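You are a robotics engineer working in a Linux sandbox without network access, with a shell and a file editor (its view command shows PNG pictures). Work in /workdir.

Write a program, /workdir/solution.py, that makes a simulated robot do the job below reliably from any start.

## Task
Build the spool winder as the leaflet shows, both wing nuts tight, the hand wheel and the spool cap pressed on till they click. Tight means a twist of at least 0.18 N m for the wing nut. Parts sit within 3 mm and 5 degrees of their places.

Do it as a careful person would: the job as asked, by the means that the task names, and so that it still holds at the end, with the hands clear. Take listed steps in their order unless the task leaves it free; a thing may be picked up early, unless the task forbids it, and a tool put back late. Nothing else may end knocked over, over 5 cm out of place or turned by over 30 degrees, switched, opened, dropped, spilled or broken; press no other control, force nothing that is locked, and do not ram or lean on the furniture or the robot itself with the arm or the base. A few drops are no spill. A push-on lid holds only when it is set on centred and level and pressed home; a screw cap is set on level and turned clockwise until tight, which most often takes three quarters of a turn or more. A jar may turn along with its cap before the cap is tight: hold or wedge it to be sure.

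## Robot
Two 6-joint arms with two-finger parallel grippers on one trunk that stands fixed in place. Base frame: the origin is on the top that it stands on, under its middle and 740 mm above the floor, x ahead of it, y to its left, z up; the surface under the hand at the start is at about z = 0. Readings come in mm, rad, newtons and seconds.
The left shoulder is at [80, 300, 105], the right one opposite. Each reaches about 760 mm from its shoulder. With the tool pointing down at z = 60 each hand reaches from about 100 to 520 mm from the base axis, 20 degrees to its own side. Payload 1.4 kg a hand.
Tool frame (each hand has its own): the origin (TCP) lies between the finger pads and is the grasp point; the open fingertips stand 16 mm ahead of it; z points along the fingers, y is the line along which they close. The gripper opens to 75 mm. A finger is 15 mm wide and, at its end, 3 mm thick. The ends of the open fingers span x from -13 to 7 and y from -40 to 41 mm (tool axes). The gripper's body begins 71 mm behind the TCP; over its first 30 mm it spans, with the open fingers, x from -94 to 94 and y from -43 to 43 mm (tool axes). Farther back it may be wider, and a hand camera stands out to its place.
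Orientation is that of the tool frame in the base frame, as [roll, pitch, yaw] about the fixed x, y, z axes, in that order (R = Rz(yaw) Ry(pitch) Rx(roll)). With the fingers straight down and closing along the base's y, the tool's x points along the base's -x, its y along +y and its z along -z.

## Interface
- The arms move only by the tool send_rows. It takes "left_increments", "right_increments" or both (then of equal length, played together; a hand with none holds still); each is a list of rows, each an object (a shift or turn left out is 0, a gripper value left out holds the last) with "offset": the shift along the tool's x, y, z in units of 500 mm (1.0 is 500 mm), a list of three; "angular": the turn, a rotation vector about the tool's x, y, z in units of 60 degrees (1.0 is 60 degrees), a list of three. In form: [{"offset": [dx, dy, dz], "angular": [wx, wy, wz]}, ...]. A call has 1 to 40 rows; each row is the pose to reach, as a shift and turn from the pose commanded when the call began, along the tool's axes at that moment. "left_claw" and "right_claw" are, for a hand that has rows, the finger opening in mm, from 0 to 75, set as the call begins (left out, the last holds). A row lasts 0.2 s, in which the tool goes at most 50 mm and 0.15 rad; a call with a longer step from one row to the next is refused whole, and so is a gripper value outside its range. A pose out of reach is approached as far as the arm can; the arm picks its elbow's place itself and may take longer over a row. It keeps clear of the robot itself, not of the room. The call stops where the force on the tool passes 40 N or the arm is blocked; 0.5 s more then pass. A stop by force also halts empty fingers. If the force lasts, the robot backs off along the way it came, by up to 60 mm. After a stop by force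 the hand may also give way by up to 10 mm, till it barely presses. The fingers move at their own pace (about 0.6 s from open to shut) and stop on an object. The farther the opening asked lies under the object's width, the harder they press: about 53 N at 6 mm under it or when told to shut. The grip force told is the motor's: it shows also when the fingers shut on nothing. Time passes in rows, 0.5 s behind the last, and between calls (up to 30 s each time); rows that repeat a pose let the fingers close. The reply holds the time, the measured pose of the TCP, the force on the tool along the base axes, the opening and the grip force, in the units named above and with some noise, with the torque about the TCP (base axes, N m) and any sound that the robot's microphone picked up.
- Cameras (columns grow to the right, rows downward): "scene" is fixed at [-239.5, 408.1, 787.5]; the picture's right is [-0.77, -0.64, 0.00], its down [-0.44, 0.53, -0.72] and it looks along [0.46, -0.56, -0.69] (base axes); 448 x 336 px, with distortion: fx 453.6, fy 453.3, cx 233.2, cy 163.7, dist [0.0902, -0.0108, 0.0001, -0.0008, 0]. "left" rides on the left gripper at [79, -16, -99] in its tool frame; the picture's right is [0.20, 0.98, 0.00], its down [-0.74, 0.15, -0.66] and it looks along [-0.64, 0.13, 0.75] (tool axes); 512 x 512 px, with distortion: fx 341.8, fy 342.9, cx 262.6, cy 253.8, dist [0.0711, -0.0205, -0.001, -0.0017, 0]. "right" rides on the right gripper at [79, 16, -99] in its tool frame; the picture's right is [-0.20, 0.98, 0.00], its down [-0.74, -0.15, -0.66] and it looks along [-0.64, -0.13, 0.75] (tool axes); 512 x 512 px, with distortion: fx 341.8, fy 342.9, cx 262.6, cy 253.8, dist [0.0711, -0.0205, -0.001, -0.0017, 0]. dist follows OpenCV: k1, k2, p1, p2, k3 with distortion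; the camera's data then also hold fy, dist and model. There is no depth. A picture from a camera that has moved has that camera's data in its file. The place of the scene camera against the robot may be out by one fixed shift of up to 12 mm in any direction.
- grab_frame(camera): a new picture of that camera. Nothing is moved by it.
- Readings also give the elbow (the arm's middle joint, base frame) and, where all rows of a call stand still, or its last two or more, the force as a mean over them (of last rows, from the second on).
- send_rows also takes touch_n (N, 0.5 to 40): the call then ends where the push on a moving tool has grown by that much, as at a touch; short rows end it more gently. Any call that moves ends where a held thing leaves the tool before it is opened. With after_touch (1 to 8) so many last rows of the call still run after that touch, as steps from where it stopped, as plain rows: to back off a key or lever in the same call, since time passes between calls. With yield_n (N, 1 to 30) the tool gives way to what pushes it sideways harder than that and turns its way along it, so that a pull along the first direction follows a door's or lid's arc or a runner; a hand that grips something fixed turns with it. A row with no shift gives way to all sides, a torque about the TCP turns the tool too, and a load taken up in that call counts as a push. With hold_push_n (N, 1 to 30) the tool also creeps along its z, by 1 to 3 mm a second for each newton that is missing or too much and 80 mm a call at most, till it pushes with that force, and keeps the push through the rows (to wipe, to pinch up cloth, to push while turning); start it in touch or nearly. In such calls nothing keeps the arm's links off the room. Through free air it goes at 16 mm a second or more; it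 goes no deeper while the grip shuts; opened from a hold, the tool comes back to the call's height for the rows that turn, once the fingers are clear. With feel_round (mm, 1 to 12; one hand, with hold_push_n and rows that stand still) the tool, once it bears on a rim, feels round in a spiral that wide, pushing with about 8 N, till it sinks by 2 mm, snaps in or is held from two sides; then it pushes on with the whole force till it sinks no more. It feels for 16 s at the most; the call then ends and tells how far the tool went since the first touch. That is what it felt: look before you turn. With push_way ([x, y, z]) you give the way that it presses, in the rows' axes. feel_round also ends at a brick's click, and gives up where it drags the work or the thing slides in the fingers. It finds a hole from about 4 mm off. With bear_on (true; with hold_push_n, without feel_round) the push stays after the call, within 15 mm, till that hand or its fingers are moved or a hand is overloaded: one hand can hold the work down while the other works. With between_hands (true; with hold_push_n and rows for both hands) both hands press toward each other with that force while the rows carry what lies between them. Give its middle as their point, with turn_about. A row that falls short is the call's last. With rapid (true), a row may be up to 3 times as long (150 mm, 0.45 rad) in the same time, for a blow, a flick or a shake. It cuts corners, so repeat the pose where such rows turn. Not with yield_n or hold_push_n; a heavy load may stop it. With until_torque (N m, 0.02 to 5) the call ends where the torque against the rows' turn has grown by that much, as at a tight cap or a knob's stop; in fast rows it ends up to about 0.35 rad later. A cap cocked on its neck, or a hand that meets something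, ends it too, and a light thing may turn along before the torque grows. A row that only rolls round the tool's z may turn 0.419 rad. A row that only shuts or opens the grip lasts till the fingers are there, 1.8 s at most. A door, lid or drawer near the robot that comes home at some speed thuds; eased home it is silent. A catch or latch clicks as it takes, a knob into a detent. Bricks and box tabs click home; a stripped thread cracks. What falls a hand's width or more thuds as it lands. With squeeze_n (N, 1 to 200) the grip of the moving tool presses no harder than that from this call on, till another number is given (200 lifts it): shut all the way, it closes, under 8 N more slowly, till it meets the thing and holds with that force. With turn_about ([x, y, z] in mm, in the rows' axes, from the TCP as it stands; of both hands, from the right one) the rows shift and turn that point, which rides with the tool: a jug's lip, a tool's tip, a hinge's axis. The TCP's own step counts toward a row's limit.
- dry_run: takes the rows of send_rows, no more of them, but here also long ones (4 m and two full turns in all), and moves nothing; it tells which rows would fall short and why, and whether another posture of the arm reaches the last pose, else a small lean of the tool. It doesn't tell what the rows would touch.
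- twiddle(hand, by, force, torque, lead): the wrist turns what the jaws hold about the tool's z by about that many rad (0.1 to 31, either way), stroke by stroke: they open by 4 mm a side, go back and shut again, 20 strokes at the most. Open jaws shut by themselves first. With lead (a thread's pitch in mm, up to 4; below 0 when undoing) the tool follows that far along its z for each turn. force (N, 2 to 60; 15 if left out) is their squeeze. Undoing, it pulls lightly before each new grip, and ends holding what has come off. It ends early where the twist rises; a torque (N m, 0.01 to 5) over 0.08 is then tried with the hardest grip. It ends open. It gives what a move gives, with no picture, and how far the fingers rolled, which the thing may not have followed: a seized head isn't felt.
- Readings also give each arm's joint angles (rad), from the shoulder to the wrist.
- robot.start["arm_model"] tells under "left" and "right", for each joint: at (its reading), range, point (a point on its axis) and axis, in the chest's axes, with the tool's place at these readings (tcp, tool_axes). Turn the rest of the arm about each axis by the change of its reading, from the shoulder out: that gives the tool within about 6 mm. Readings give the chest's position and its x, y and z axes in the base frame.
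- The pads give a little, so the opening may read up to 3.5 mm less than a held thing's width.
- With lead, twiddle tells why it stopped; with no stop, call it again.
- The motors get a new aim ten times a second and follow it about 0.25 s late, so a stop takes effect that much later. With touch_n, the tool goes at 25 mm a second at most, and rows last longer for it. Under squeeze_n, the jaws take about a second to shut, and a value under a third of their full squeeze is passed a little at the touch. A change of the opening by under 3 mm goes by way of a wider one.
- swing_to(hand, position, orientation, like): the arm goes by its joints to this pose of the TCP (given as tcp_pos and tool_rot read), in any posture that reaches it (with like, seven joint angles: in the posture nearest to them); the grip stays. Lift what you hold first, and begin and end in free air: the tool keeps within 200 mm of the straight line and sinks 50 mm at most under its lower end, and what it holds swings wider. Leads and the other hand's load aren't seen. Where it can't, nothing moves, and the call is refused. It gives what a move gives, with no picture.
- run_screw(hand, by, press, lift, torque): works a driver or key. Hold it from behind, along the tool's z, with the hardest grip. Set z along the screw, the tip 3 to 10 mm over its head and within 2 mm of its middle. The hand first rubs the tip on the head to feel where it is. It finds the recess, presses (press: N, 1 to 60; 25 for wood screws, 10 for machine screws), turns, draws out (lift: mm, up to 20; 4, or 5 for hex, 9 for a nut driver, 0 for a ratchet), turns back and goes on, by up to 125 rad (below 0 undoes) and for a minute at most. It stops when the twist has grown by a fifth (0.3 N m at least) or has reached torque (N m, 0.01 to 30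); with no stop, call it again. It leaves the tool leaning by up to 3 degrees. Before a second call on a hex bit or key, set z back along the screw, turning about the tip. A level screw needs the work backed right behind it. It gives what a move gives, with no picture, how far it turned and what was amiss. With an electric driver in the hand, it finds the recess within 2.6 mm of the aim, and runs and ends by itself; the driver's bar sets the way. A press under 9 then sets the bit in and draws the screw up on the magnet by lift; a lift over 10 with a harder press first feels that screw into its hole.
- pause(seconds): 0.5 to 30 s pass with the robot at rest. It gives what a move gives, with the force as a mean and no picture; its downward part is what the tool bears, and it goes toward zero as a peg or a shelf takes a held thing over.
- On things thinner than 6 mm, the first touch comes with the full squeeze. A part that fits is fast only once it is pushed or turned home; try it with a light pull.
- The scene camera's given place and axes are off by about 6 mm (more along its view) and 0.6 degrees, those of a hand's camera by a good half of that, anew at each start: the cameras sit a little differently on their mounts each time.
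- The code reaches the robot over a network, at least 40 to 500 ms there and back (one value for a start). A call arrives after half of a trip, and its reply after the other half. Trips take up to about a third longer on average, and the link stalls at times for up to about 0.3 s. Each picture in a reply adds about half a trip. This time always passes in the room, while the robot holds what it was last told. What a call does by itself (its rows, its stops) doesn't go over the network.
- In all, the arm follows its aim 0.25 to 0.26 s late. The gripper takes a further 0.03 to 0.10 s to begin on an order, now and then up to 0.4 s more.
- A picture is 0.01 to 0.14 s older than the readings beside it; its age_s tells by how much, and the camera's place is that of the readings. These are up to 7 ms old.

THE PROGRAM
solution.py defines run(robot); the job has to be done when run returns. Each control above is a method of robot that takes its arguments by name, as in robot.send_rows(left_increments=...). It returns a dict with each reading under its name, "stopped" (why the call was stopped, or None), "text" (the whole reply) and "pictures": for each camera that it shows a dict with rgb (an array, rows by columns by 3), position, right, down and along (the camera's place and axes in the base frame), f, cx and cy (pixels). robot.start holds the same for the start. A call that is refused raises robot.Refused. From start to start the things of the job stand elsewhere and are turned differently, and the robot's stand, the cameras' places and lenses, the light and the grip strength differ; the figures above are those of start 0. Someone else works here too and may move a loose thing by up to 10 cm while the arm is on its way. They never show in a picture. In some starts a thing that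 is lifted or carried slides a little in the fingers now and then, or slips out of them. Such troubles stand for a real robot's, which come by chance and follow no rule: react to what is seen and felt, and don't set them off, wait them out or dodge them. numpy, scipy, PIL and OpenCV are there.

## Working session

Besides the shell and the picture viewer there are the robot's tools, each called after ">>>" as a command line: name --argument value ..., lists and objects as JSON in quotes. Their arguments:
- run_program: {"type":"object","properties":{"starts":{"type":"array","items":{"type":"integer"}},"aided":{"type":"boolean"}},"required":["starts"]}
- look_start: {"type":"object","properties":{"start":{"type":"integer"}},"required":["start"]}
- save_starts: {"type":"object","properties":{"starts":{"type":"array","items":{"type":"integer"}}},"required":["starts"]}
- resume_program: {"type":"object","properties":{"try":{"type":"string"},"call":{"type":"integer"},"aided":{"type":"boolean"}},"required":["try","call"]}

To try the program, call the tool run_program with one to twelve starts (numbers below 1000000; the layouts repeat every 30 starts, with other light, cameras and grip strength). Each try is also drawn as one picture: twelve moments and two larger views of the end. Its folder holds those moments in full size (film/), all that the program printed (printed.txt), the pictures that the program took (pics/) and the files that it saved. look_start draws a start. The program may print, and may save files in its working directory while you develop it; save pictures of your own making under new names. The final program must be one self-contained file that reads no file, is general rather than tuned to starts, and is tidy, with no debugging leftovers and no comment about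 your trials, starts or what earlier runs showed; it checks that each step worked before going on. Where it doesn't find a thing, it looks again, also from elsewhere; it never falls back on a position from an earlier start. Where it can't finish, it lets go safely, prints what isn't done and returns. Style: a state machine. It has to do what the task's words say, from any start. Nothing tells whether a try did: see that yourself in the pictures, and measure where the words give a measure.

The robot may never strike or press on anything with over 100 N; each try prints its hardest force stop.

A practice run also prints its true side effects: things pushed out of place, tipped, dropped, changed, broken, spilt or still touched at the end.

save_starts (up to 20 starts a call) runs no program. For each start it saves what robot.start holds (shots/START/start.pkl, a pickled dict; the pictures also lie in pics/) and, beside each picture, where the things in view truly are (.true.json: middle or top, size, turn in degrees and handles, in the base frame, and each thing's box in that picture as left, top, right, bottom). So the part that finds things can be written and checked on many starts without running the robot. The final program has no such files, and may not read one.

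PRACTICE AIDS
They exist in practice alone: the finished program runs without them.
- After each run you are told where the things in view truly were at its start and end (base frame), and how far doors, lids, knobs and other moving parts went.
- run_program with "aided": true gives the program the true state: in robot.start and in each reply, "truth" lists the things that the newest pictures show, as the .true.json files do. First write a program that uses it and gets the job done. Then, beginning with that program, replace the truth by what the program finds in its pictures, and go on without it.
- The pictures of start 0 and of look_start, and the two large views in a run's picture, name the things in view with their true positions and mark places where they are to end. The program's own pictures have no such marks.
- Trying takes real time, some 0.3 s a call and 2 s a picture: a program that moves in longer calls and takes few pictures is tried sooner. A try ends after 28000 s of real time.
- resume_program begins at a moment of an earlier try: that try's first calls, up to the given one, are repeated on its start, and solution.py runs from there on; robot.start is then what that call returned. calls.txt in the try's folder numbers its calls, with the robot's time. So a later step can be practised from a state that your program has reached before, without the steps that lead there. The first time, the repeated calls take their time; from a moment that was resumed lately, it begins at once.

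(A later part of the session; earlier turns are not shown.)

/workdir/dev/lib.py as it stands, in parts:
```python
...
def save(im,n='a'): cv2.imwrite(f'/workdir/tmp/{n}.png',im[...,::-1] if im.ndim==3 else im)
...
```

>>> run_program --starts '[63005,66003,69029,72026,75023,78006,81018,84010,87021,90001]'

```text
start 63005: the program ran to its end; ended at 1458 s after 800 calls; force stops 0; side effects: none; picture: runs/043_start63005/film.png
truly, at the start (base frame, mm): winder base middle [345.0, -34.0, 23.0], turned -88.0 degrees; crank gear middle [404.0, 166.0, 18.0], turned 41.0 degrees; small idler gear middle [185.0, -26.0, 8.0], turned 97.0 degrees; large idler gear middle [201.0, -106.0, 8.0], turned 52.0 degrees; spindle gear middle [327.0, 288.0, 33.0], turned -119.0 degrees; winder pillar middle [374.0, 270.0, 8.0], turned -104.0 degrees; winder pillar middle [235.0, 145.0, 8.0], turned -83.0 degrees; winder bridge middle [470.0, -50.0, 4.0], turned -84.0 degrees; spool collar middle [169.0, -248.0, 4.0], turned -157.0 degrees; empty sample spool middle [345.0, -344.0, 13.0], turned -142.0 degrees; guide post middle [442.0, -301.0, 32.0], turned -115.0 degrees; guide roller middle [504.0, -338.0, 7.0], turned 66.0 degrees; wing nut middle [142.0, 136.0, 8.0], turned 74.0 degrees; wing nut middle [214.0, 231.0, 8.0], turned -7.0 degrees; hand wheel middle [122.0, -152.0, 21.0], turned -95.0 degrees; spool cap middle [466.0, -393.0, 7.0], turned -111.0 degrees
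truly, at the end (base frame, mm): winder base middle [332.0, -27.0, 23.0], turned -99.0 degrees; steel axle middle [352.0, -14.0, 21.0], turned -64.0 degrees; steel axle middle [347.0, -48.0, 21.0], turned -88.0 degrees; crank gear middle [358.0, 25.0, 32.0], turned -7.0 degrees; small idler gear middle [352.0, -14.0, 22.0], turned 106.0 degrees; large idler gear middle [347.0, -48.0, 22.0], turned 36.0 degrees; spindle gear middle [342.0, -81.0, 47.0], turned -177.0 degrees; winder pillar middle [365.0, 69.0, 22.0], turned -176.0 degrees; winder bridge middle [349.0, -30.0, 34.0], turned -99.0 degrees; spool collar middle [342.0, -82.0, 42.0], turned -76.0 degrees; empty sample spool middle [342.0, -81.0, 59.0], turned -92.0 degrees; guide roller middle [294.0, -22.0, 58.0], turned 117.0 degrees; wing nut middle [365.0, 69.0, 46.0], turned 71.0 degrees; wing nut middle [335.0, -129.0, 46.0], turned -138.0 degrees; hand wheel middle [358.0, 25.0, 61.0], turned -6.0 degrees; spool cap middle [342.0, -81.0, 79.0], turned -61.0 degrees
approach: the large idler is not where it was
The wing nut holds against 0.51 N m.
The wing nut holds against 0.34 N m.
The hand wheel has clicked.
The spool cap has clicked.
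The winder is built.

start 66003: the program ran to its end; ended at 1749 s after 827 calls; force stops 0; side effects: none; picture: runs/043_start66003/film.png
truly, at the start (base frame, mm): winder base middle [315.0, -222.0, 23.0], turned -88.0 degrees; steel axle middle [242.0, -412.0, 21.0], turned -86.0 degrees; steel axle middle [245.0, -444.0, 21.0], turned -86.0 degrees; steel axle middle [247.0, -476.0, 21.0], turned -86.0 degrees; steel axle middle [250.0, -508.0, 21.0], turned -86.0 degrees; crank gear middle [325.0, 21.0, 18.0], turned 29.0 degrees; small idler gear middle [211.0, -228.0, 8.0], turned 95.0 degrees; large idler gear middle [415.0, -22.0, 8.0], turned 78.0 degrees; spindle gear middle [101.0, 106.0, 33.0], turned 55.0 degrees; winder pillar middle [163.0, -193.0, 8.0], turned 112.0 degrees; winder pillar middle [144.0, -46.0, 8.0], turned -170.0 degrees; winder bridge middle [431.0, -210.0, 4.0], turned -89.0 degrees; spool collar middle [503.0, -520.0, 4.0], turned -141.0 degrees; empty sample spool middle [206.0, -320.0, 13.0], turned -95.0 degrees; guide roller middle [318.0, -431.0, 7.0], turned -177.0 degrees; wing nut middle [83.0, -7.0, 8.0], turned 15.0 degrees
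truly, at the end (base frame, mm): winder base middle [306.0, -217.0, 23.0], turned -92.0 degrees; steel axle middle [324.0, -202.0, 21.0], turned -35.0 degrees; crank gear middle [326.0, -162.0, 32.0], turned 2.0 degrees; small idler gear middle [324.0, -202.0, 22.0], turned -179.0 degrees; large idler gear middle [323.0, -236.0, 22.0], turned 87.0 degrees; spindle gear middle [321.0, -270.0, 47.0], turned -54.0 degrees; winder pillar middle [328.0, -118.0, 22.0], turned -141.0 degrees; winder bridge middle [323.0, -218.0, 34.0], turned -92.0 degrees; spool collar middle [321.0, -270.0, 42.0], turned -53.0 degrees; empty sample spool middle [322.0, -270.0, 59.0], turned -38.0 degrees; guide post middle [268.0, -216.0, 36.0], turned 142.0 degrees; guide roller middle [268.0, -216.0, 58.0], turned -119.0 degrees; wing nut middle [319.0, -318.0, 46.0], turned 9.0 degrees; wing nut middle [328.0, -118.0, 46.0], turned 120.0 degrees; hand wheel middle [326.0, -162.0, 61.0], turned 2.0 degrees; spool cap middle [321.0, -270.0, 79.0], turned 162.0 degrees
approach: the crank gear is not where it was
start_thread: the wing nut is beside its stud
The wing nut holds against 0.39 N m.
The wing nut holds against 0.36 N m.
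The hand wheel has clicked.
The spool cap has clicked.
The winder is built.

start 69029: the program ran to its end; ended at 1582 s after 792 calls; force stops 0; side effects: none; picture: runs/043_start69029/film.png
truly, at the start (base frame, mm): winder base middle [343.0, -118.0, 23.0], turned -92.0 degrees; steel axle middle [254.0, -280.0, 21.0], turned -85.0 degrees; steel axle middle [256.0, -312.0, 21.0], turned -85.0 degrees; steel axle middle [259.0, -344.0, 21.0], turned -85.0 degrees; steel axle middle [262.0, -376.0, 21.0], turned -85.0 degrees; crank gear middle [406.0, 61.0, 18.0], turned 138.0 degrees; small idler gear middle [198.0, -97.0, 8.0], turned 154.0 degrees; large idler gear middle [183.0, 183.0, 8.0], turned -115.0 degrees; spindle gear middle [242.0, 20.0, 33.0], turned 155.0 degrees; winder pillar middle [221.0, -37.0, 8.0], turned 169.0 degrees; winder pillar middle [113.0, -8.0, 8.0], turned -155.0 degrees; winder bridge middle [443.0, -120.0, 4.0], turned -90.0 degrees; spool collar middle [324.0, -421.0, 4.0], turned 79.0 degrees; empty sample spool middle [200.0, -200.0, 13.0], turned 106.0 degrees; guide post middle [392.0, -378.0, 32.0], turned -147.0 degrees; guide roller middle [157.0, -403.0, 7.0], turned -160.0 degrees
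truly, at the end (base frame, mm): winder base middle [338.0, -117.0, 23.0], turned -94.0 degrees; steel axle middle [357.0, -102.0, 21.0], turned -39.0 degrees; crank gear middle [360.0, -63.0, 32.0], turned 116.0 degrees; small idler gear middle [357.0, -102.0, 22.0], turned 170.0 degrees; large idler gear middle [355.0, -136.0, 22.0], turned -163.0 degrees; spindle gear middle [352.0, -170.0, 47.0], turned 120.0 degrees; winder pillar middle [364.0, -18.0, 22.0], turned 164.0 degrees; winder bridge middle [356.0, -118.0, 34.0], turned -95.0 degrees; empty sample spool middle [352.0, -170.0, 59.0], turned 116.0 degrees; guide post middle [300.0, -114.0, 36.0], turned -92.0 degrees; guide roller middle [300.0, -114.0, 58.0], turned -119.0 degrees; wing nut middle [349.0, -218.0, 46.0], turned -148.0 degrees; wing nut middle [364.0, -18.0, 46.0], turned -126.0 degrees; hand wheel middle [360.0, -63.0, 61.0], turned 25.0 degrees; spool cap middle [352.0, -170.0, 79.0], turned -17.0 degrees; hex spacer middle [140.0, -585.0, 5.0], turned -39.0 degrees
The wing nut holds against 0.41 N m.
The wing nut holds against 0.34 N m.
The hand wheel has clicked.
The spool cap has clicked.
The winder is built.

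start 72026: the program ran to its end; ended at 1446 s after 825 calls; force stops 0; side effects: none; picture: runs/043_start72026/film.png
truly, at the start (base frame, mm): winder base middle [211.0, -334.0, 23.0], turned -91.0 degrees; crank gear middle [277.0, -132.0, 18.0], turned 19.0 degrees; small idler gear middle [411.0, -61.0, 8.0], turned 174.0 degrees; large idler gear middle [348.0, -433.0, 8.0], turned -10.0 degrees; spindle gear middle [333.0, -295.0, 33.0], turned 32.0 degrees; winder pillar middle [313.0, 19.0, 8.0], turned -115.0 degrees; winder pillar middle [309.0, -66.0, 8.0], turned 164.0 degrees; winder bridge middle [458.0, -351.0, 4.0], turned -97.0 degrees; spool collar middle [530.0, -642.0, 4.0], turned -48.0 degrees; empty sample spool middle [356.0, -601.0, 13.0], turned 11.0 degrees; guide post middle [395.0, -349.0, 32.0], turned 35.0 degrees; guide roller middle [191.0, -480.0, 7.0], turned 175.0 degrees; wing nut middle [166.0, -29.0, 8.0], turned -38.0 degrees; wing nut middle [399.0, -200.0, 8.0], turned 100.0 degrees; hand wheel middle [97.0, -467.0, 21.0], turned 36.0 degrees; spool cap middle [429.0, -528.0, 7.0], turned -46.0 degrees
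truly, at the end (base frame, mm): winder base middle [212.0, -335.0, 23.0], turned -92.0 degrees; crank gear middle [231.0, -279.0, 32.0], turned -37.0 degrees; large idler gear middle [230.0, -353.0, 22.0], turned -57.0 degrees; winder pillar middle [227.0, -435.0, 22.0], turned 155.0 degrees; winder bridge middle [230.0, -335.0, 34.0], turned -92.0 degrees; empty sample spool middle [228.0, -387.0, 59.0], turned 24.0 degrees; guide roller middle [174.0, -334.0, 58.0], turned 173.0 degrees; wing nut middle [233.0, -235.0, 46.0], turned -139.0 degrees; wing nut middle [227.0, -435.0, 46.0], turned -23.0 degrees; hand wheel middle [231.0, -279.0, 61.0], turned -126.0 degrees; spool cap middle [228.0, -387.0, 79.0], turned -63.0 degrees; axle holder middle [252.0, -573.0, 7.0], turned -92.0 degrees; board fan middle [410.0, 510.0, 5.0], turned -80.0 degrees; hex spacer middle [140.0, -785.0, 5.0], turned -39.0 degrees; control board middle [363.0, 350.0, 31.0], turned -90.0 degrees; terminal block middle [255.0, 199.0, 17.0], turned -90.0 degrees
The wing nut holds against 0.34 N m.
The wing nut holds against 0.38 N m.
The hand wheel has clicked.
approach: the spool cap is not where it was
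The spool cap has clicked.
The winder is built.

start 75023: the program ran to its end; ended at 1486 s after 746 calls; force stops 0; side effects: none; picture: runs/043_start75023/film.png
truly, at the start (base frame, mm): winder base middle [318.0, -222.0, 23.0], turned -96.0 degrees; steel axle middle [260.0, -391.0, 21.0], turned -76.0 degrees; steel axle middle [268.0, -422.0, 21.0], turned -76.0 degrees; steel axle middle [276.0, -453.0, 21.0], turned -76.0 degrees; steel axle middle [283.0, -484.0, 21.0], turned -76.0 degrees; crank gear middle [367.0, 8.0, 18.0], turned -23.0 degrees; small idler gear middle [264.0, 112.0, 8.0], turned 26.0 degrees; large idler gear middle [368.0, 93.0, 8.0], turned 33.0 degrees; spindle gear middle [297.0, -28.0, 33.0], turned -96.0 degrees; winder pillar middle [138.0, -5.0, 8.0], turned -91.0 degrees; winder pillar middle [113.0, -52.0, 8.0], turned 64.0 degrees; winder bridge middle [441.0, -239.0, 4.0], turned -103.0 degrees; spool collar middle [177.0, -462.0, 4.0], turned 35.0 degrees; empty sample spool middle [168.0, -374.0, 13.0], turned 54.0 degrees; guide post middle [151.0, -273.0, 32.0], turned -177.0 degrees; guide roller middle [357.0, -414.0, 7.0], turned 176.0 degrees
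truly, at the end (base frame, mm): winder base middle [318.0, -223.0, 23.0], turned -96.0 degrees; crank gear middle [341.0, -169.0, 32.0], turned -51.0 degrees; small idler gear middle [338.0, -209.0, 22.0], turned 39.0 degrees; large idler gear middle [334.0, -243.0, 22.0], turned 33.0 degrees; spindle gear middle [330.0, -276.0, 47.0], turned -138.0 degrees; winder bridge middle [336.0, -224.0, 34.0], turned -96.0 degrees; empty sample spool middle [330.0, -276.0, 59.0], turned 123.0 degrees; guide post middle [280.0, -219.0, 36.0], turned -64.0 degrees; guide roller middle [280.0, -219.0, 58.0], turned -146.0 degrees; wing nut middle [326.0, -324.0, 46.0], turned -166.0 degrees; wing nut middle [346.0, -125.0, 46.0], turned -134.0 degrees; hand wheel middle [341.0, -169.0, 61.0], turned -52.0 degrees; spool cap middle [330.0, -276.0, 79.0], turned 127.0 degrees; axle holder middle [275.0, -453.0, 7.0], turned -76.0 degrees; hex spacer middle [140.0, -685.0, 5.0], turned -39.0 degrees; hot end middle [206.0, -808.0, 11.0], turned -20.0 degrees
The wing nut holds against 0.36 N m.
The wing nut holds against 0.37 N m.
The hand wheel has clicked.
The spool cap has clicked.
The winder is built.

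start 78006: the program ran to its end; ended at 1546 s after 845 calls; force stops 0; side effects: none; picture: runs/043_start78006/film.png
truly, at the start (base frame, mm): winder base middle [341.0, -338.0, 23.0], turned -84.0 degrees; steel axle middle [274.0, -520.0, 21.0], turned -92.0 degrees; steel axle middle [273.0, -552.0, 21.0], turned -92.0 degrees; steel axle middle [272.0, -584.0, 21.0], turned -92.0 degrees; steel axle middle [271.0, -616.0, 21.0], turned -92.0 degrees; crank gear middle [338.0, -87.0, 18.0], turned 67.0 degrees; small idler gear middle [238.0, -191.0, 8.0], turned 14.0 degrees; spindle gear middle [417.0, -118.0, 33.0], turned -17.0 degrees; winder pillar middle [246.0, -264.0, 8.0], turned -125.0 degrees; winder pillar middle [333.0, 35.0, 8.0], turned 4.0 degrees; winder bridge middle [474.0, -380.0, 4.0], turned -87.0 degrees; spool collar middle [475.0, -610.0, 4.0], turned 31.0 degrees; empty sample spool middle [91.0, -466.0, 13.0], turned 62.0 degrees; guide post middle [373.0, -672.0, 32.0], turned 91.0 degrees; guide roller middle [211.0, -355.0, 7.0], turned 47.0 degrees; wing nut middle [467.0, -185.0, 8.0], turned -90.0 degrees
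truly, at the end (base frame, mm): winder base middle [339.0, -339.0, 23.0], turned -85.0 degrees; spindle gear middle [362.0, -389.0, 47.0], turned -75.0 degrees; winder pillar middle [366.0, -437.0, 22.0], turned -151.0 degrees; winder bridge middle [357.0, -337.0, 34.0], turned -85.0 degrees; empty sample spool middle [362.0, -388.0, 59.0], turned 157.0 degrees; wing nut middle [367.0, -437.0, 46.0], turned -180.0 degrees; hand wheel middle [352.0, -281.0, 61.0], turned -151.0 degrees; spool cap middle [362.0, -389.0, 79.0], turned 10.0 degrees; axle holder middle [271.0, -582.0, 7.0], turned -92.0 degrees; board fan middle [410.0, 510.0, 5.0], turned -80.0 degrees; control board middle [363.0, 350.0, 31.0], turned -90.0 degrees; tall spacer middle [405.0, 575.0, 16.0], turned -90.0 degrees; tall spacer middle [415.0, 625.0, 16.0], turned -90.0 degrees; fan bracket middle [395.0, 185.0, 7.0], turned -2.0 degrees
approach: the small idler is not where it was
The wing nut holds against 0.37 N m.
The wing nut holds against 0.40 N m.
The hand wheel has clicked.
pick: the fingers missed the spool cap
approach: the spool cap is not where it was
The spool cap has clicked.
The winder is built.

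start 81018: the program ran to its end; ended at 2005 s after 884 calls; force stops 0; side effects: none; picture: runs/043_start81018/film.png
truly, at the start (base frame, mm): winder base middle [261.0, 35.0, 23.0], turned 9.0 degrees; crank gear middle [355.0, 170.0, 18.0], turned -105.0 degrees; spindle gear middle [407.0, 319.0, 33.0], turned -152.0 degrees; winder pillar middle [182.0, 263.0, 8.0], turned 30.0 degrees; winder pillar middle [307.0, 230.0, 8.0], turned 15.0 degrees; winder bridge middle [427.0, -54.0, 4.0], turned -89.0 degrees; spool collar middle [116.0, -112.0, 4.0], turned -67.0 degrees; empty sample spool middle [240.0, -99.0, 13.0], turned 14.0 degrees; guide post middle [372.0, -279.0, 32.0], turned 21.0 degrees; guide roller middle [147.0, -214.0, 7.0], turned -108.0 degrees; wing nut middle [228.0, 261.0, 8.0], turned -177.0 degrees; wing nut middle [292.0, 272.0, 8.0], turned -145.0 degrees; hand wheel middle [325.0, -98.0, 21.0], turned -178.0 degrees; spool cap middle [359.0, -348.0, 7.0], turned 14.0 degrees; fluted nut middle [400.0, 390.0, 6.0], turned -90.0 degrees; fluted nut middle [335.0, 400.0, 6.0], turned -90.0 degrees
truly, at the end (base frame, mm): winder base middle [261.0, 37.0, 23.0], turned 8.0 degrees; steel axle middle [242.0, 52.0, 21.0], turned -71.0 degrees; steel axle middle [276.0, 57.0, 21.0], turned -36.0 degrees; crank gear middle [203.0, 47.0, 32.0], turned -139.0 degrees; small idler gear middle [242.0, 52.0, 22.0], turned -39.0 degrees; large idler gear middle [276.0, 57.0, 22.0], turned -43.0 degrees; spindle gear middle [310.0, 61.0, 47.0], turned 171.0 degrees; winder bridge middle [259.0, 54.0, 34.0], turned 8.0 degrees; spool collar middle [310.0, 61.0, 42.0], turned 30.0 degrees; empty sample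 spool middle [310.0, 61.0, 59.0], turned 22.0 degrees; guide post middle [266.0, -1.0, 36.0], turned 72.0 degrees; wing nut middle [159.0, 41.0, 46.0], turned 129.0 degrees; wing nut middle [358.0, 68.0, 46.0], turned 152.0 degrees; hand wheel middle [203.0, 47.0, 61.0], turned -138.0 degrees; spool cap middle [310.0, 61.0, 79.0], turned 81.0 degrees; hex spacer middle [140.0, -485.0, 5.0], turned -39.0 degrees
work_down: the axle does not go down
approach: the bridge is not where it was
carry: stopped in row 8 (left hand): the held thing left the tool; the commanded pose is now the measured one
The wing nut holds against 0.35 N m.
The wing nut holds against 0.41 N m.
approach: the hand wheel is not where it was
The hand wheel has clicked.
work_down: the spool does not go down
The spool cap has clicked.
The winder is built.

start 84010: the program ran to its end; ended at 1669 s after 904 calls; force stops 0; side effects: none; picture: runs/043_start84010/film.png
truly, at the start (base frame, mm): winder base middle [345.0, -13.0, 23.0], turned 87.0 degrees; crank gear middle [196.0, 72.0, 18.0], turned -72.0 degrees; small idler gear middle [212.0, -57.0, 8.0], turned -159.0 degrees; spindle gear middle [330.0, 348.0, 33.0], turned -101.0 degrees; winder bridge middle [453.0, -20.0, 4.0], turned 81.0 degrees; spool collar middle [534.0, -335.0, 4.0], turned 116.0 degrees; empty sample spool middle [435.0, -231.0, 13.0], turned -98.0 degrees; guide post middle [122.0, -77.0, 32.0], turned 98.0 degrees; guide roller middle [381.0, -330.0, 7.0], turned -26.0 degrees; wing nut middle [414.0, 260.0, 8.0], turned -54.0 degrees; wing nut middle [421.0, 185.0, 8.0], turned 38.0 degrees; hand wheel middle [331.0, -246.0, 21.0], turned 125.0 degrees; spool cap middle [137.0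, -319.0, 7.0], turned -99.0 degrees; fluted nut middle [400.0, 390.0, 6.0], turned -90.0 degrees; fluted nut middle [335.0, 400.0, 6.0], turned -90.0 degrees; flat fuse middle [255.0, 367.0, 16.0], turned -90.0 degrees
truly, at the end (base frame, mm): winder base middle [343.0, -12.0, 23.0], turned 86.0 degrees; steel axle middle [324.0, -27.0, 21.0], turned -60.0 degrees; crank gear middle [321.0, -67.0, 32.0], turned -86.0 degrees; small idler gear middle [323.0, -27.0, 22.0], turned -144.0 degrees; large idler gear middle [326.0, 7.0, 22.0], turned -32.0 degrees; winder pillar middle [331.0, 88.0, 22.0], turned -35.0 degrees; winder bridge middle [325.0, -11.0, 34.0], turned 86.0 degrees; empty sample spool middle [328.0, 40.0, 59.0], turned -56.0 degrees; guide post middle [381.0, -15.0, 36.0], turned 65.0 degrees; guide roller middle [380.0, -14.0, 58.0], turned 15.0 degrees; wing nut middle [318.0, -111.0, 46.0], turned -71.0 degrees; wing nut middle [331.0, 89.0, 46.0], turned -8.0 degrees; hand wheel middle [321.0, -67.0, 61.0], turned -176.0 degrees; spool cap middle [328.0, 41.0, 79.0], turned 91.0 degrees; hex spacer middle [140.0, -485.0, 5.0], turned -39.0 degrees; round spacer middle [115.0, -540.0, 5.0], turned -73.0 degrees
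carry: stopped in row 9 (left hand): the held thing left the tool; the commanded pose is now the measured one
verify: the fingers missed the pillar
verify: the pillar is not on its seat
verify: the fingers missed the pillar
approach: the bridge is not where it was
The wing nut holds against 0.36 N m.
The wing nut holds against 0.34 N m.
The hand wheel has clicked.
The spool cap has clicked.
work_down: the guide post does not go down
The winder is built.

start 87021: the program ran to its end; ended at 1455 s after 836 calls; force stops 0; side effects: none; picture: runs/043_start87021/film.png
truly, at the start (base frame, mm): winder base middle [303.0, -1.0, 23.0], turned -91.0 degrees; steel axle middle [268.0, -211.0, 21.0], turned -94.0 degrees; steel axle middle [266.0, -243.0, 21.0], turned -94.0 degrees; steel axle middle [263.0, -275.0, 21.0], turned -94.0 degrees; steel axle middle [261.0, -307.0, 21.0], turned -94.0 degrees; crank gear middle [189.0, 240.0, 18.0], turned 19.0 degrees; small idler gear middle [478.0, 77.0, 8.0], turned 6.0 degrees; large idler gear middle [356.0, 209.0, 8.0], turned -171.0 degrees; spindle gear middle [262.0, 177.0, 33.0], turned -167.0 degrees; winder pillar middle [463.0, -195.0, 8.0], turned 63.0 degrees; winder pillar middle [408.0, -112.0, 8.0], turned -166.0 degrees; winder bridge middle [165.0, -9.0, 4.0], turned -73.0 degrees; spool collar middle [418.0, -22.0, 4.0], turned 100.0 degrees; empty sample spool middle [515.0, -305.0, 13.0], turned 90.0 degrees; guide post middle [410.0, -182.0, 32.0], turned 38.0 degrees; guide roller middle [161.0, -259.0, 7.0], turned -165.0 degrees
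truly, at the end (base frame, mm): winder base middle [300.0, 0.0, 23.0], turned -92.0 degrees; steel axle middle [319.0, 15.0, 21.0], turned -58.0 degrees; crank gear middle [320.0, 55.0, 32.0], turned -33.0 degrees; small idler gear middle [319.0, 15.0, 22.0], turned -11.0 degrees; large idler gear middle [318.0, -19.0, 22.0], turned 151.0 degrees; spindle gear middle [317.0, -53.0, 47.0], turned 166.0 degrees; winder pillar middle [321.0, 99.0, 22.0], turned 105.0 degrees; winder bridge middle [318.0, -1.0, 34.0], turned -92.0 degrees; spool collar middle [317.0, -52.0, 42.0], turned 112.0 degrees; empty sample spool middle [316.0, -53.0, 59.0], turned 132.0 degrees; guide post middle [262.0, 1.0, 36.0], turned 78.0 degrees; guide roller middle [262.0, 1.0, 58.0], turned -167.0 degrees; wing nut middle [315.0, -101.0, 46.0], turned -58.0 degrees; wing nut middle [322.0, 99.0, 46.0], turned -24.0 degrees; hand wheel middle [320.0, 55.0, 61.0], turned -124.0 degrees; spool cap middle [317.0, -53.0, 79.0], turned 60.0 degrees
work_down: the axle does not go down
work_down: the axle does not go down
work_down: the axle does not go down
The wing nut holds against 0.35 N m.
The wing nut holds against 0.35 N m.
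The hand wheel has clicked.
The spool cap has clicked.
The winder is built.

start 90001: the program ran to its end; ended at 1807 s after 978 calls; force stops 0; side effects: none; picture: runs/043_start90001/film.png
truly, at the start (base frame, mm): winder base middle [302.0, -26.0, 23.0], turned -90.0 degrees; steel axle middle [275.0, -175.0, 21.0], turned -88.0 degrees; steel axle middle [276.0, -207.0, 21.0], turned -88.0 degrees; steel axle middle [277.0, -239.0, 21.0], turned -88.0 degrees; steel axle middle [278.0, -271.0, 21.0], turned -88.0 degrees; crank gear middle [310.0, 288.0, 18.0], turned 152.0 degrees; small idler gear middle [431.0, 132.0, 8.0], turned 40.0 degrees; large idler gear middle [284.0, 152.0, 8.0], turned -83.0 degrees; spindle gear middle [78.0, 148.0, 33.0], turned -100.0 degrees; winder pillar middle [198.0, 11.0, 8.0], turned 8.0 degrees; winder pillar middle [208.0, 96.0, 8.0], turned -120.0 degrees; winder bridge middle [449.0, -28.0, 4.0], turned -81.0 degrees; spool collar middle [408.0, -226.0, 4.0], turned -8.0 degrees; empty sample spool middle [354.0, -314.0, 13.0], turned -73.0 degrees; guide post middle [341.0, -186.0, 32.0], turned 97.0 degrees; guide roller middle [150.0, -222.0, 7.0], turned 125.0 degrees
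truly, at the end (base frame, mm): winder base middle [301.0, -25.0, 23.0], turned -92.0 degrees; steel axle middle [320.0, -10.0, 21.0], turned -81.0 degrees; crank gear middle [321.0, 30.0, 32.0], turned 111.0 degrees; small idler gear middle [320.0, -10.0, 22.0], turned -17.0 degrees; large idler gear middle [319.0, -44.0, 22.0], turned -119.0 degrees; spindle gear middle [317.0, -78.0, 47.0], turned -122.0 degrees; winder pillar middle [324.0, 74.0, 22.0], turned 6.0 degrees; winder bridge middle [319.0, -26.0, 34.0], turned -92.0 degrees; spool collar middle [317.0, -78.0, 42.0], turned 48.0 degrees; empty sample spool middle [317.0, -78.0, 59.0], turned -32.0 degrees; guide post middle [263.0, -23.0, 36.0], turned 145.0 degrees; guide roller middle [263.0, -23.0, 58.0], turned -178.0 degrees; wing nut middle [323.0, 74.0, 46.0], turned 154.0 degrees; wing nut middle [315.0, -126.0, 46.0], turned -120.0 degrees; hand wheel middle [321.0, 30.0, 61.0], turned 113.0 degrees; spool cap middle [317.0, -78.0, 79.0], turned -83.0 degrees
approach: the bridge is not where it was
start_thread: the wing nut is beside its stud
start_thread: the wing nut is beside its stud
regrip: the wing nut is not on its seat
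regrip: the wing nut is not on its seat
regrip: the fingers missed the wing nut
The wing nut holds against 0.34 N m.
The wing nut holds against 0.39 N m.
work_down: the hand wheel does not go down
The hand wheel has clicked.
The spool cap has clicked.
The winder is built.
```

```bash
cd /workdir; cmp solution.py tmp/sol_043.py && echo same; ls runs/043_start78006 runs/043_start78006/film; for r in 78006 81018 72026; do ls runs/043_start$r/pics | tail -6; done; python3 -c "
from PIL import Image
print(Image.open('runs/043_start78006/film.png').size)"; grep -nE "open\(|imwrite|imread|pickle|truth|np\.save|np\.load" solution.py | head
```

```text
same
runs/043_start78006:
calls.txt
film
film.png
pics
printed.txt
solution.py

runs/043_start78006/film:
00_0s.png
01_34s.png
02_108s.png
03_164s.png
04_258s.png
05_357s.png
06_553s.png
07_766s.png
08_948s.png
09_1115s.png
10_1381s.png
11_1546s.png
894_right.json
894_right.png
896_right.json
896_right.png
905_right.json
905_right.png
939_right.json
939_right.png
941_right.json
941_right.png
949_right.json
949_right.png
869_right.json
869_right.png
871_right.json
871_right.png
885_right.json
885_right.png
(1280, 1000)
```

View /workdir/runs/043_start78006/film.png

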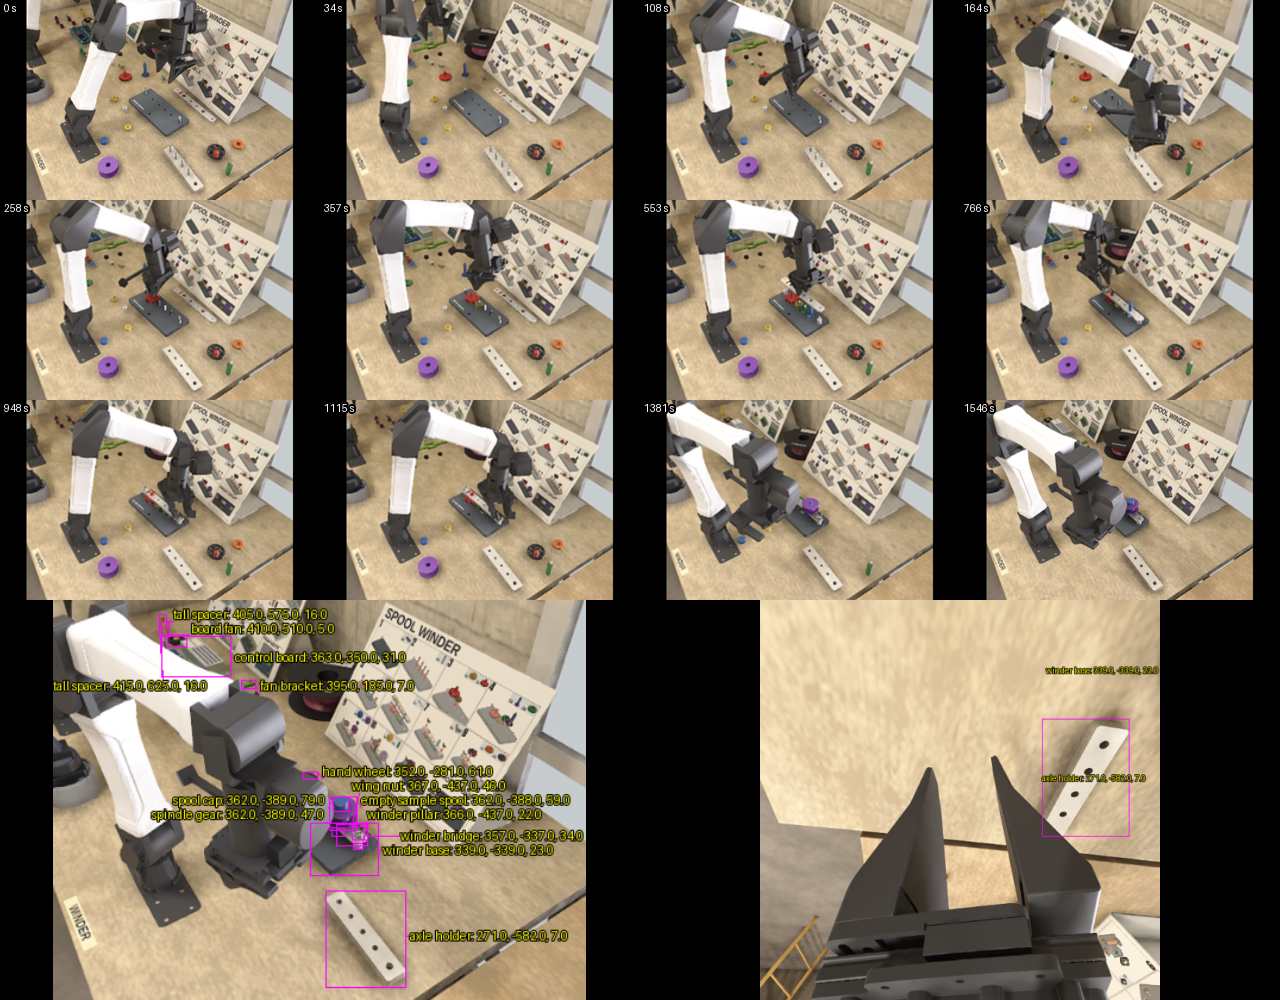

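View /workdir/runs/043_start81018/film.png

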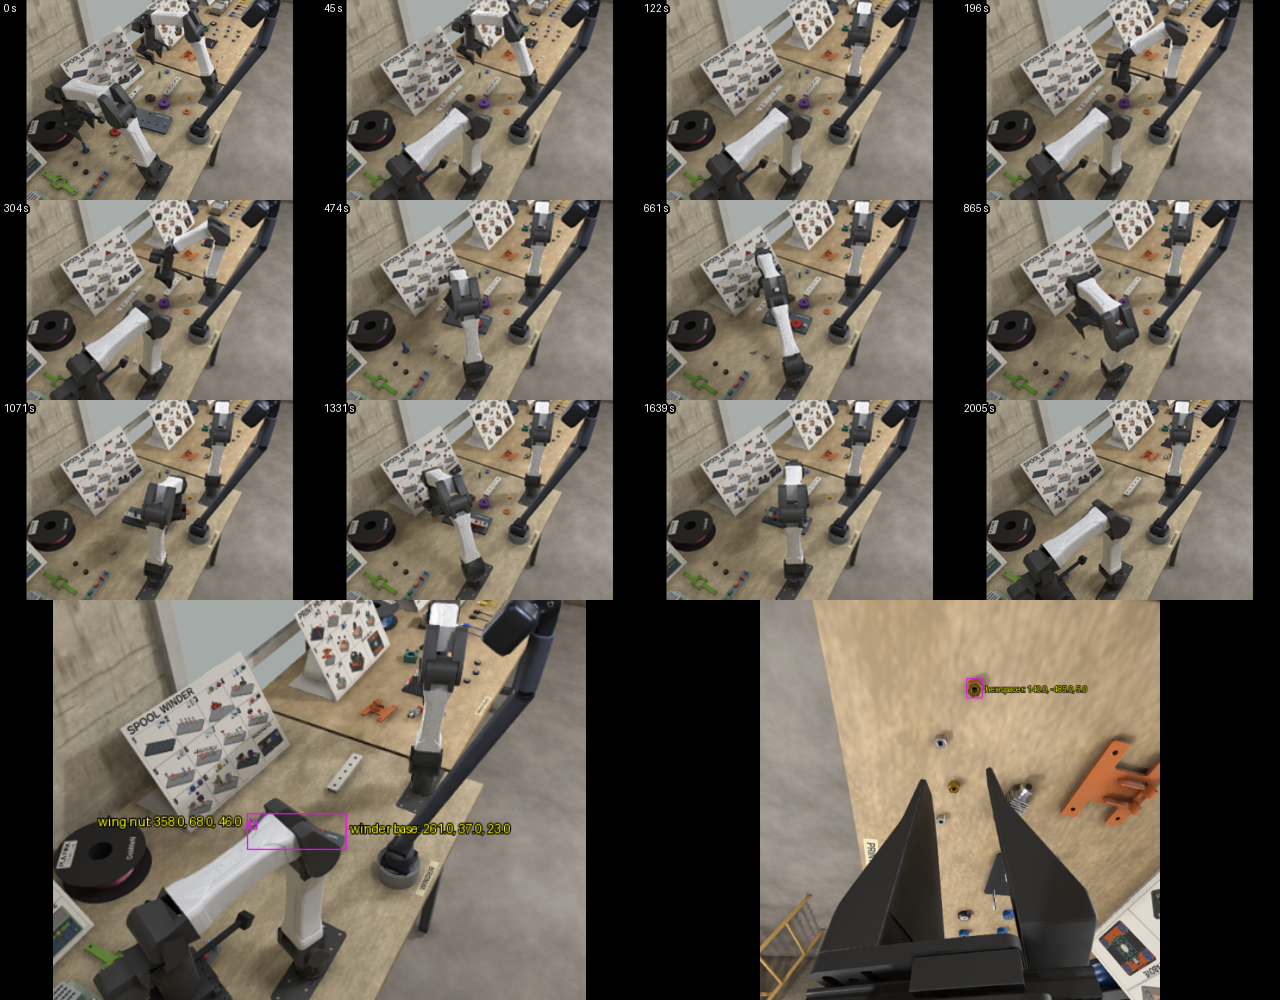

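```bash
cd /workdir; python3 - <<'E'
import glob,os
from PIL import Image, ImageDraw
rows=[]
for r in (78006,81018,72026):
    f=sorted([p for p in glob.glob(f'runs/043_start{r}/pics/*.png') if 'scene' not in p], key=lambda p:int(os.path.basename(p).split('_')[0]))[-3:]
    rows.append((r,f))
W=Image.new('RGB',(512*3,512*3))
for i,(r,f) in enumerate(rows):
    for j,p in enumerate(f):
        im=Image.open(p).convert('RGB').resize((512,512)); ImageDraw.Draw(im).text((4,4),f'{r} {os.path.basename(p)}',fill=(255,0,0)); W.paste(im,(512*j,512*i))
W.save('tmp/a.png')
E
```

```text
(no output)
```

View /workdir/tmp/a.png

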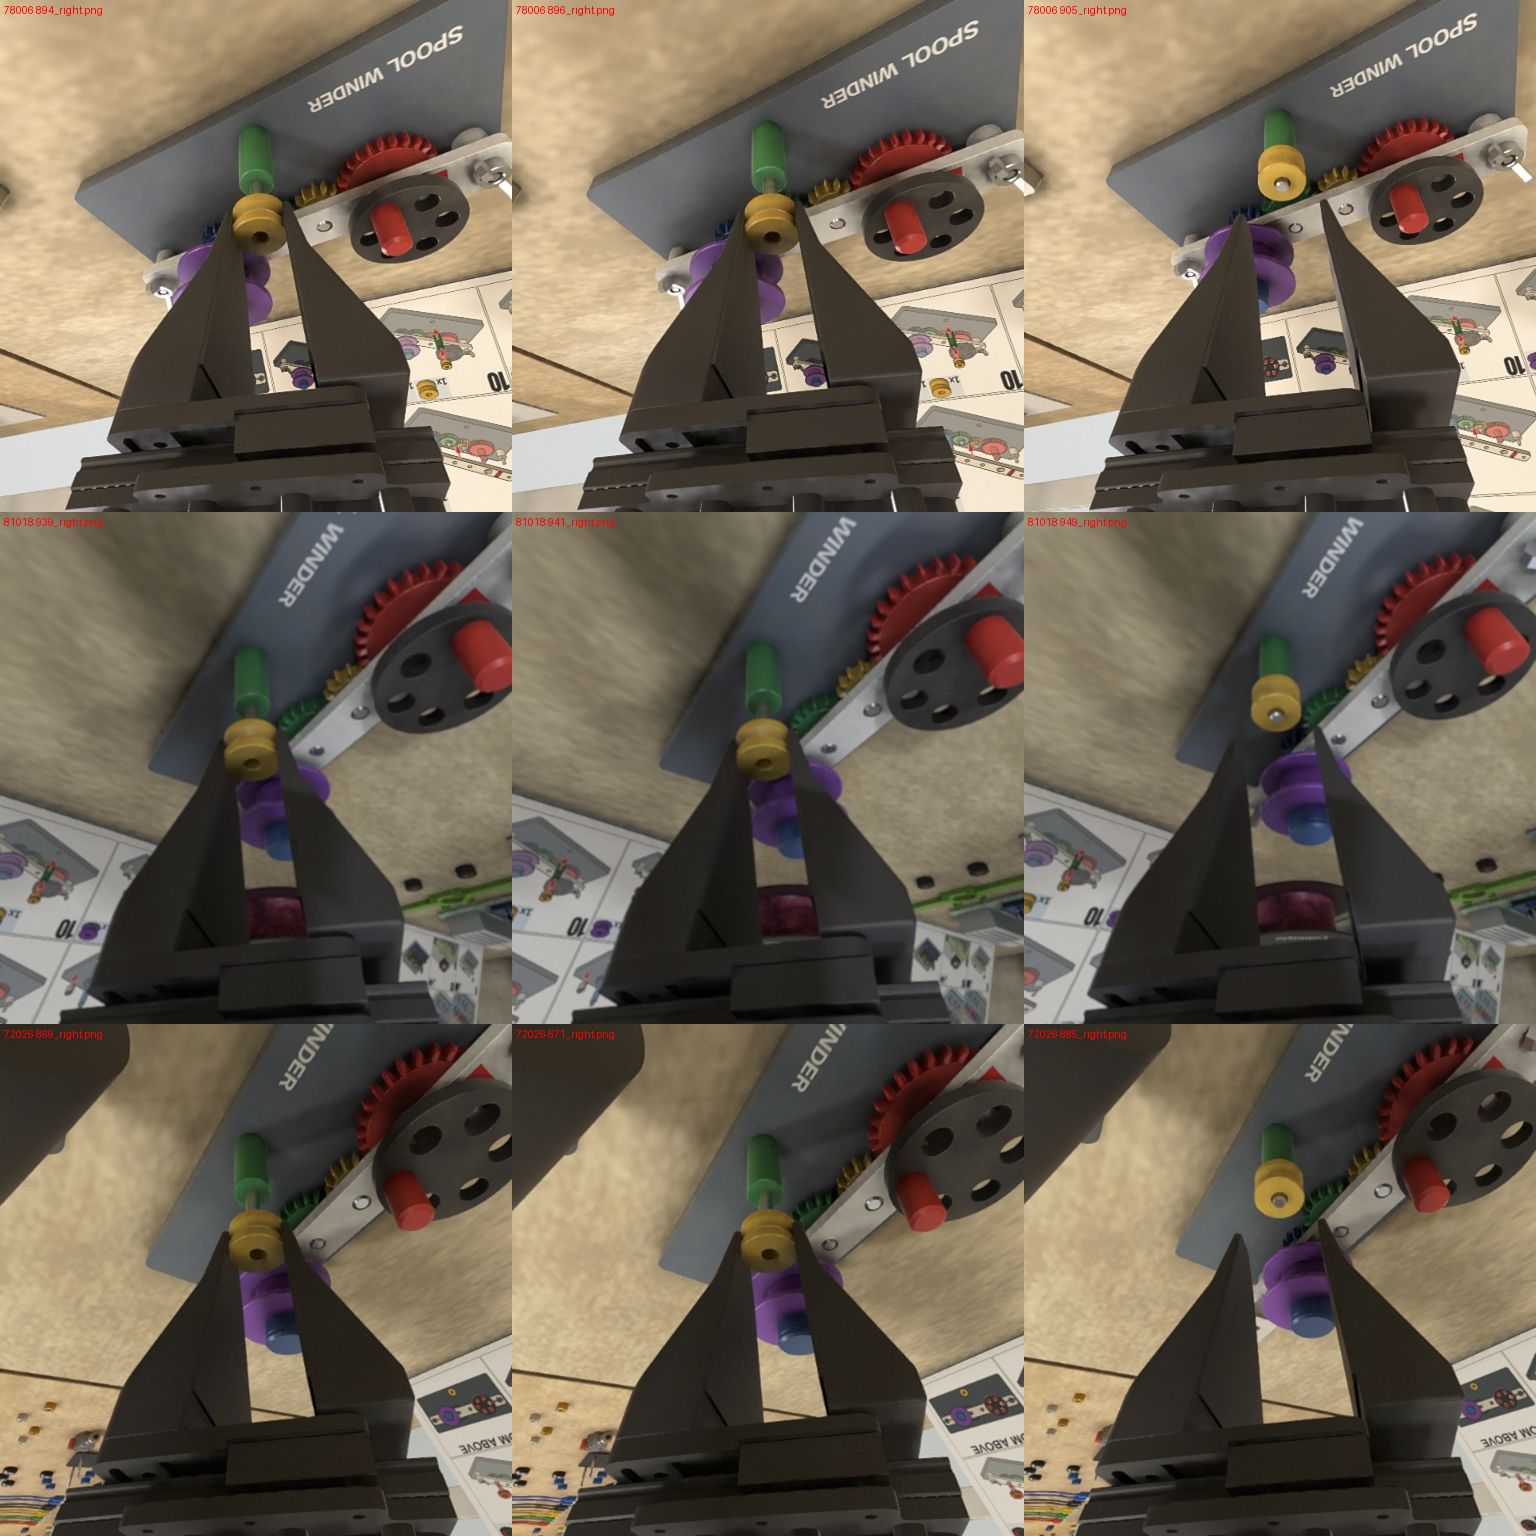

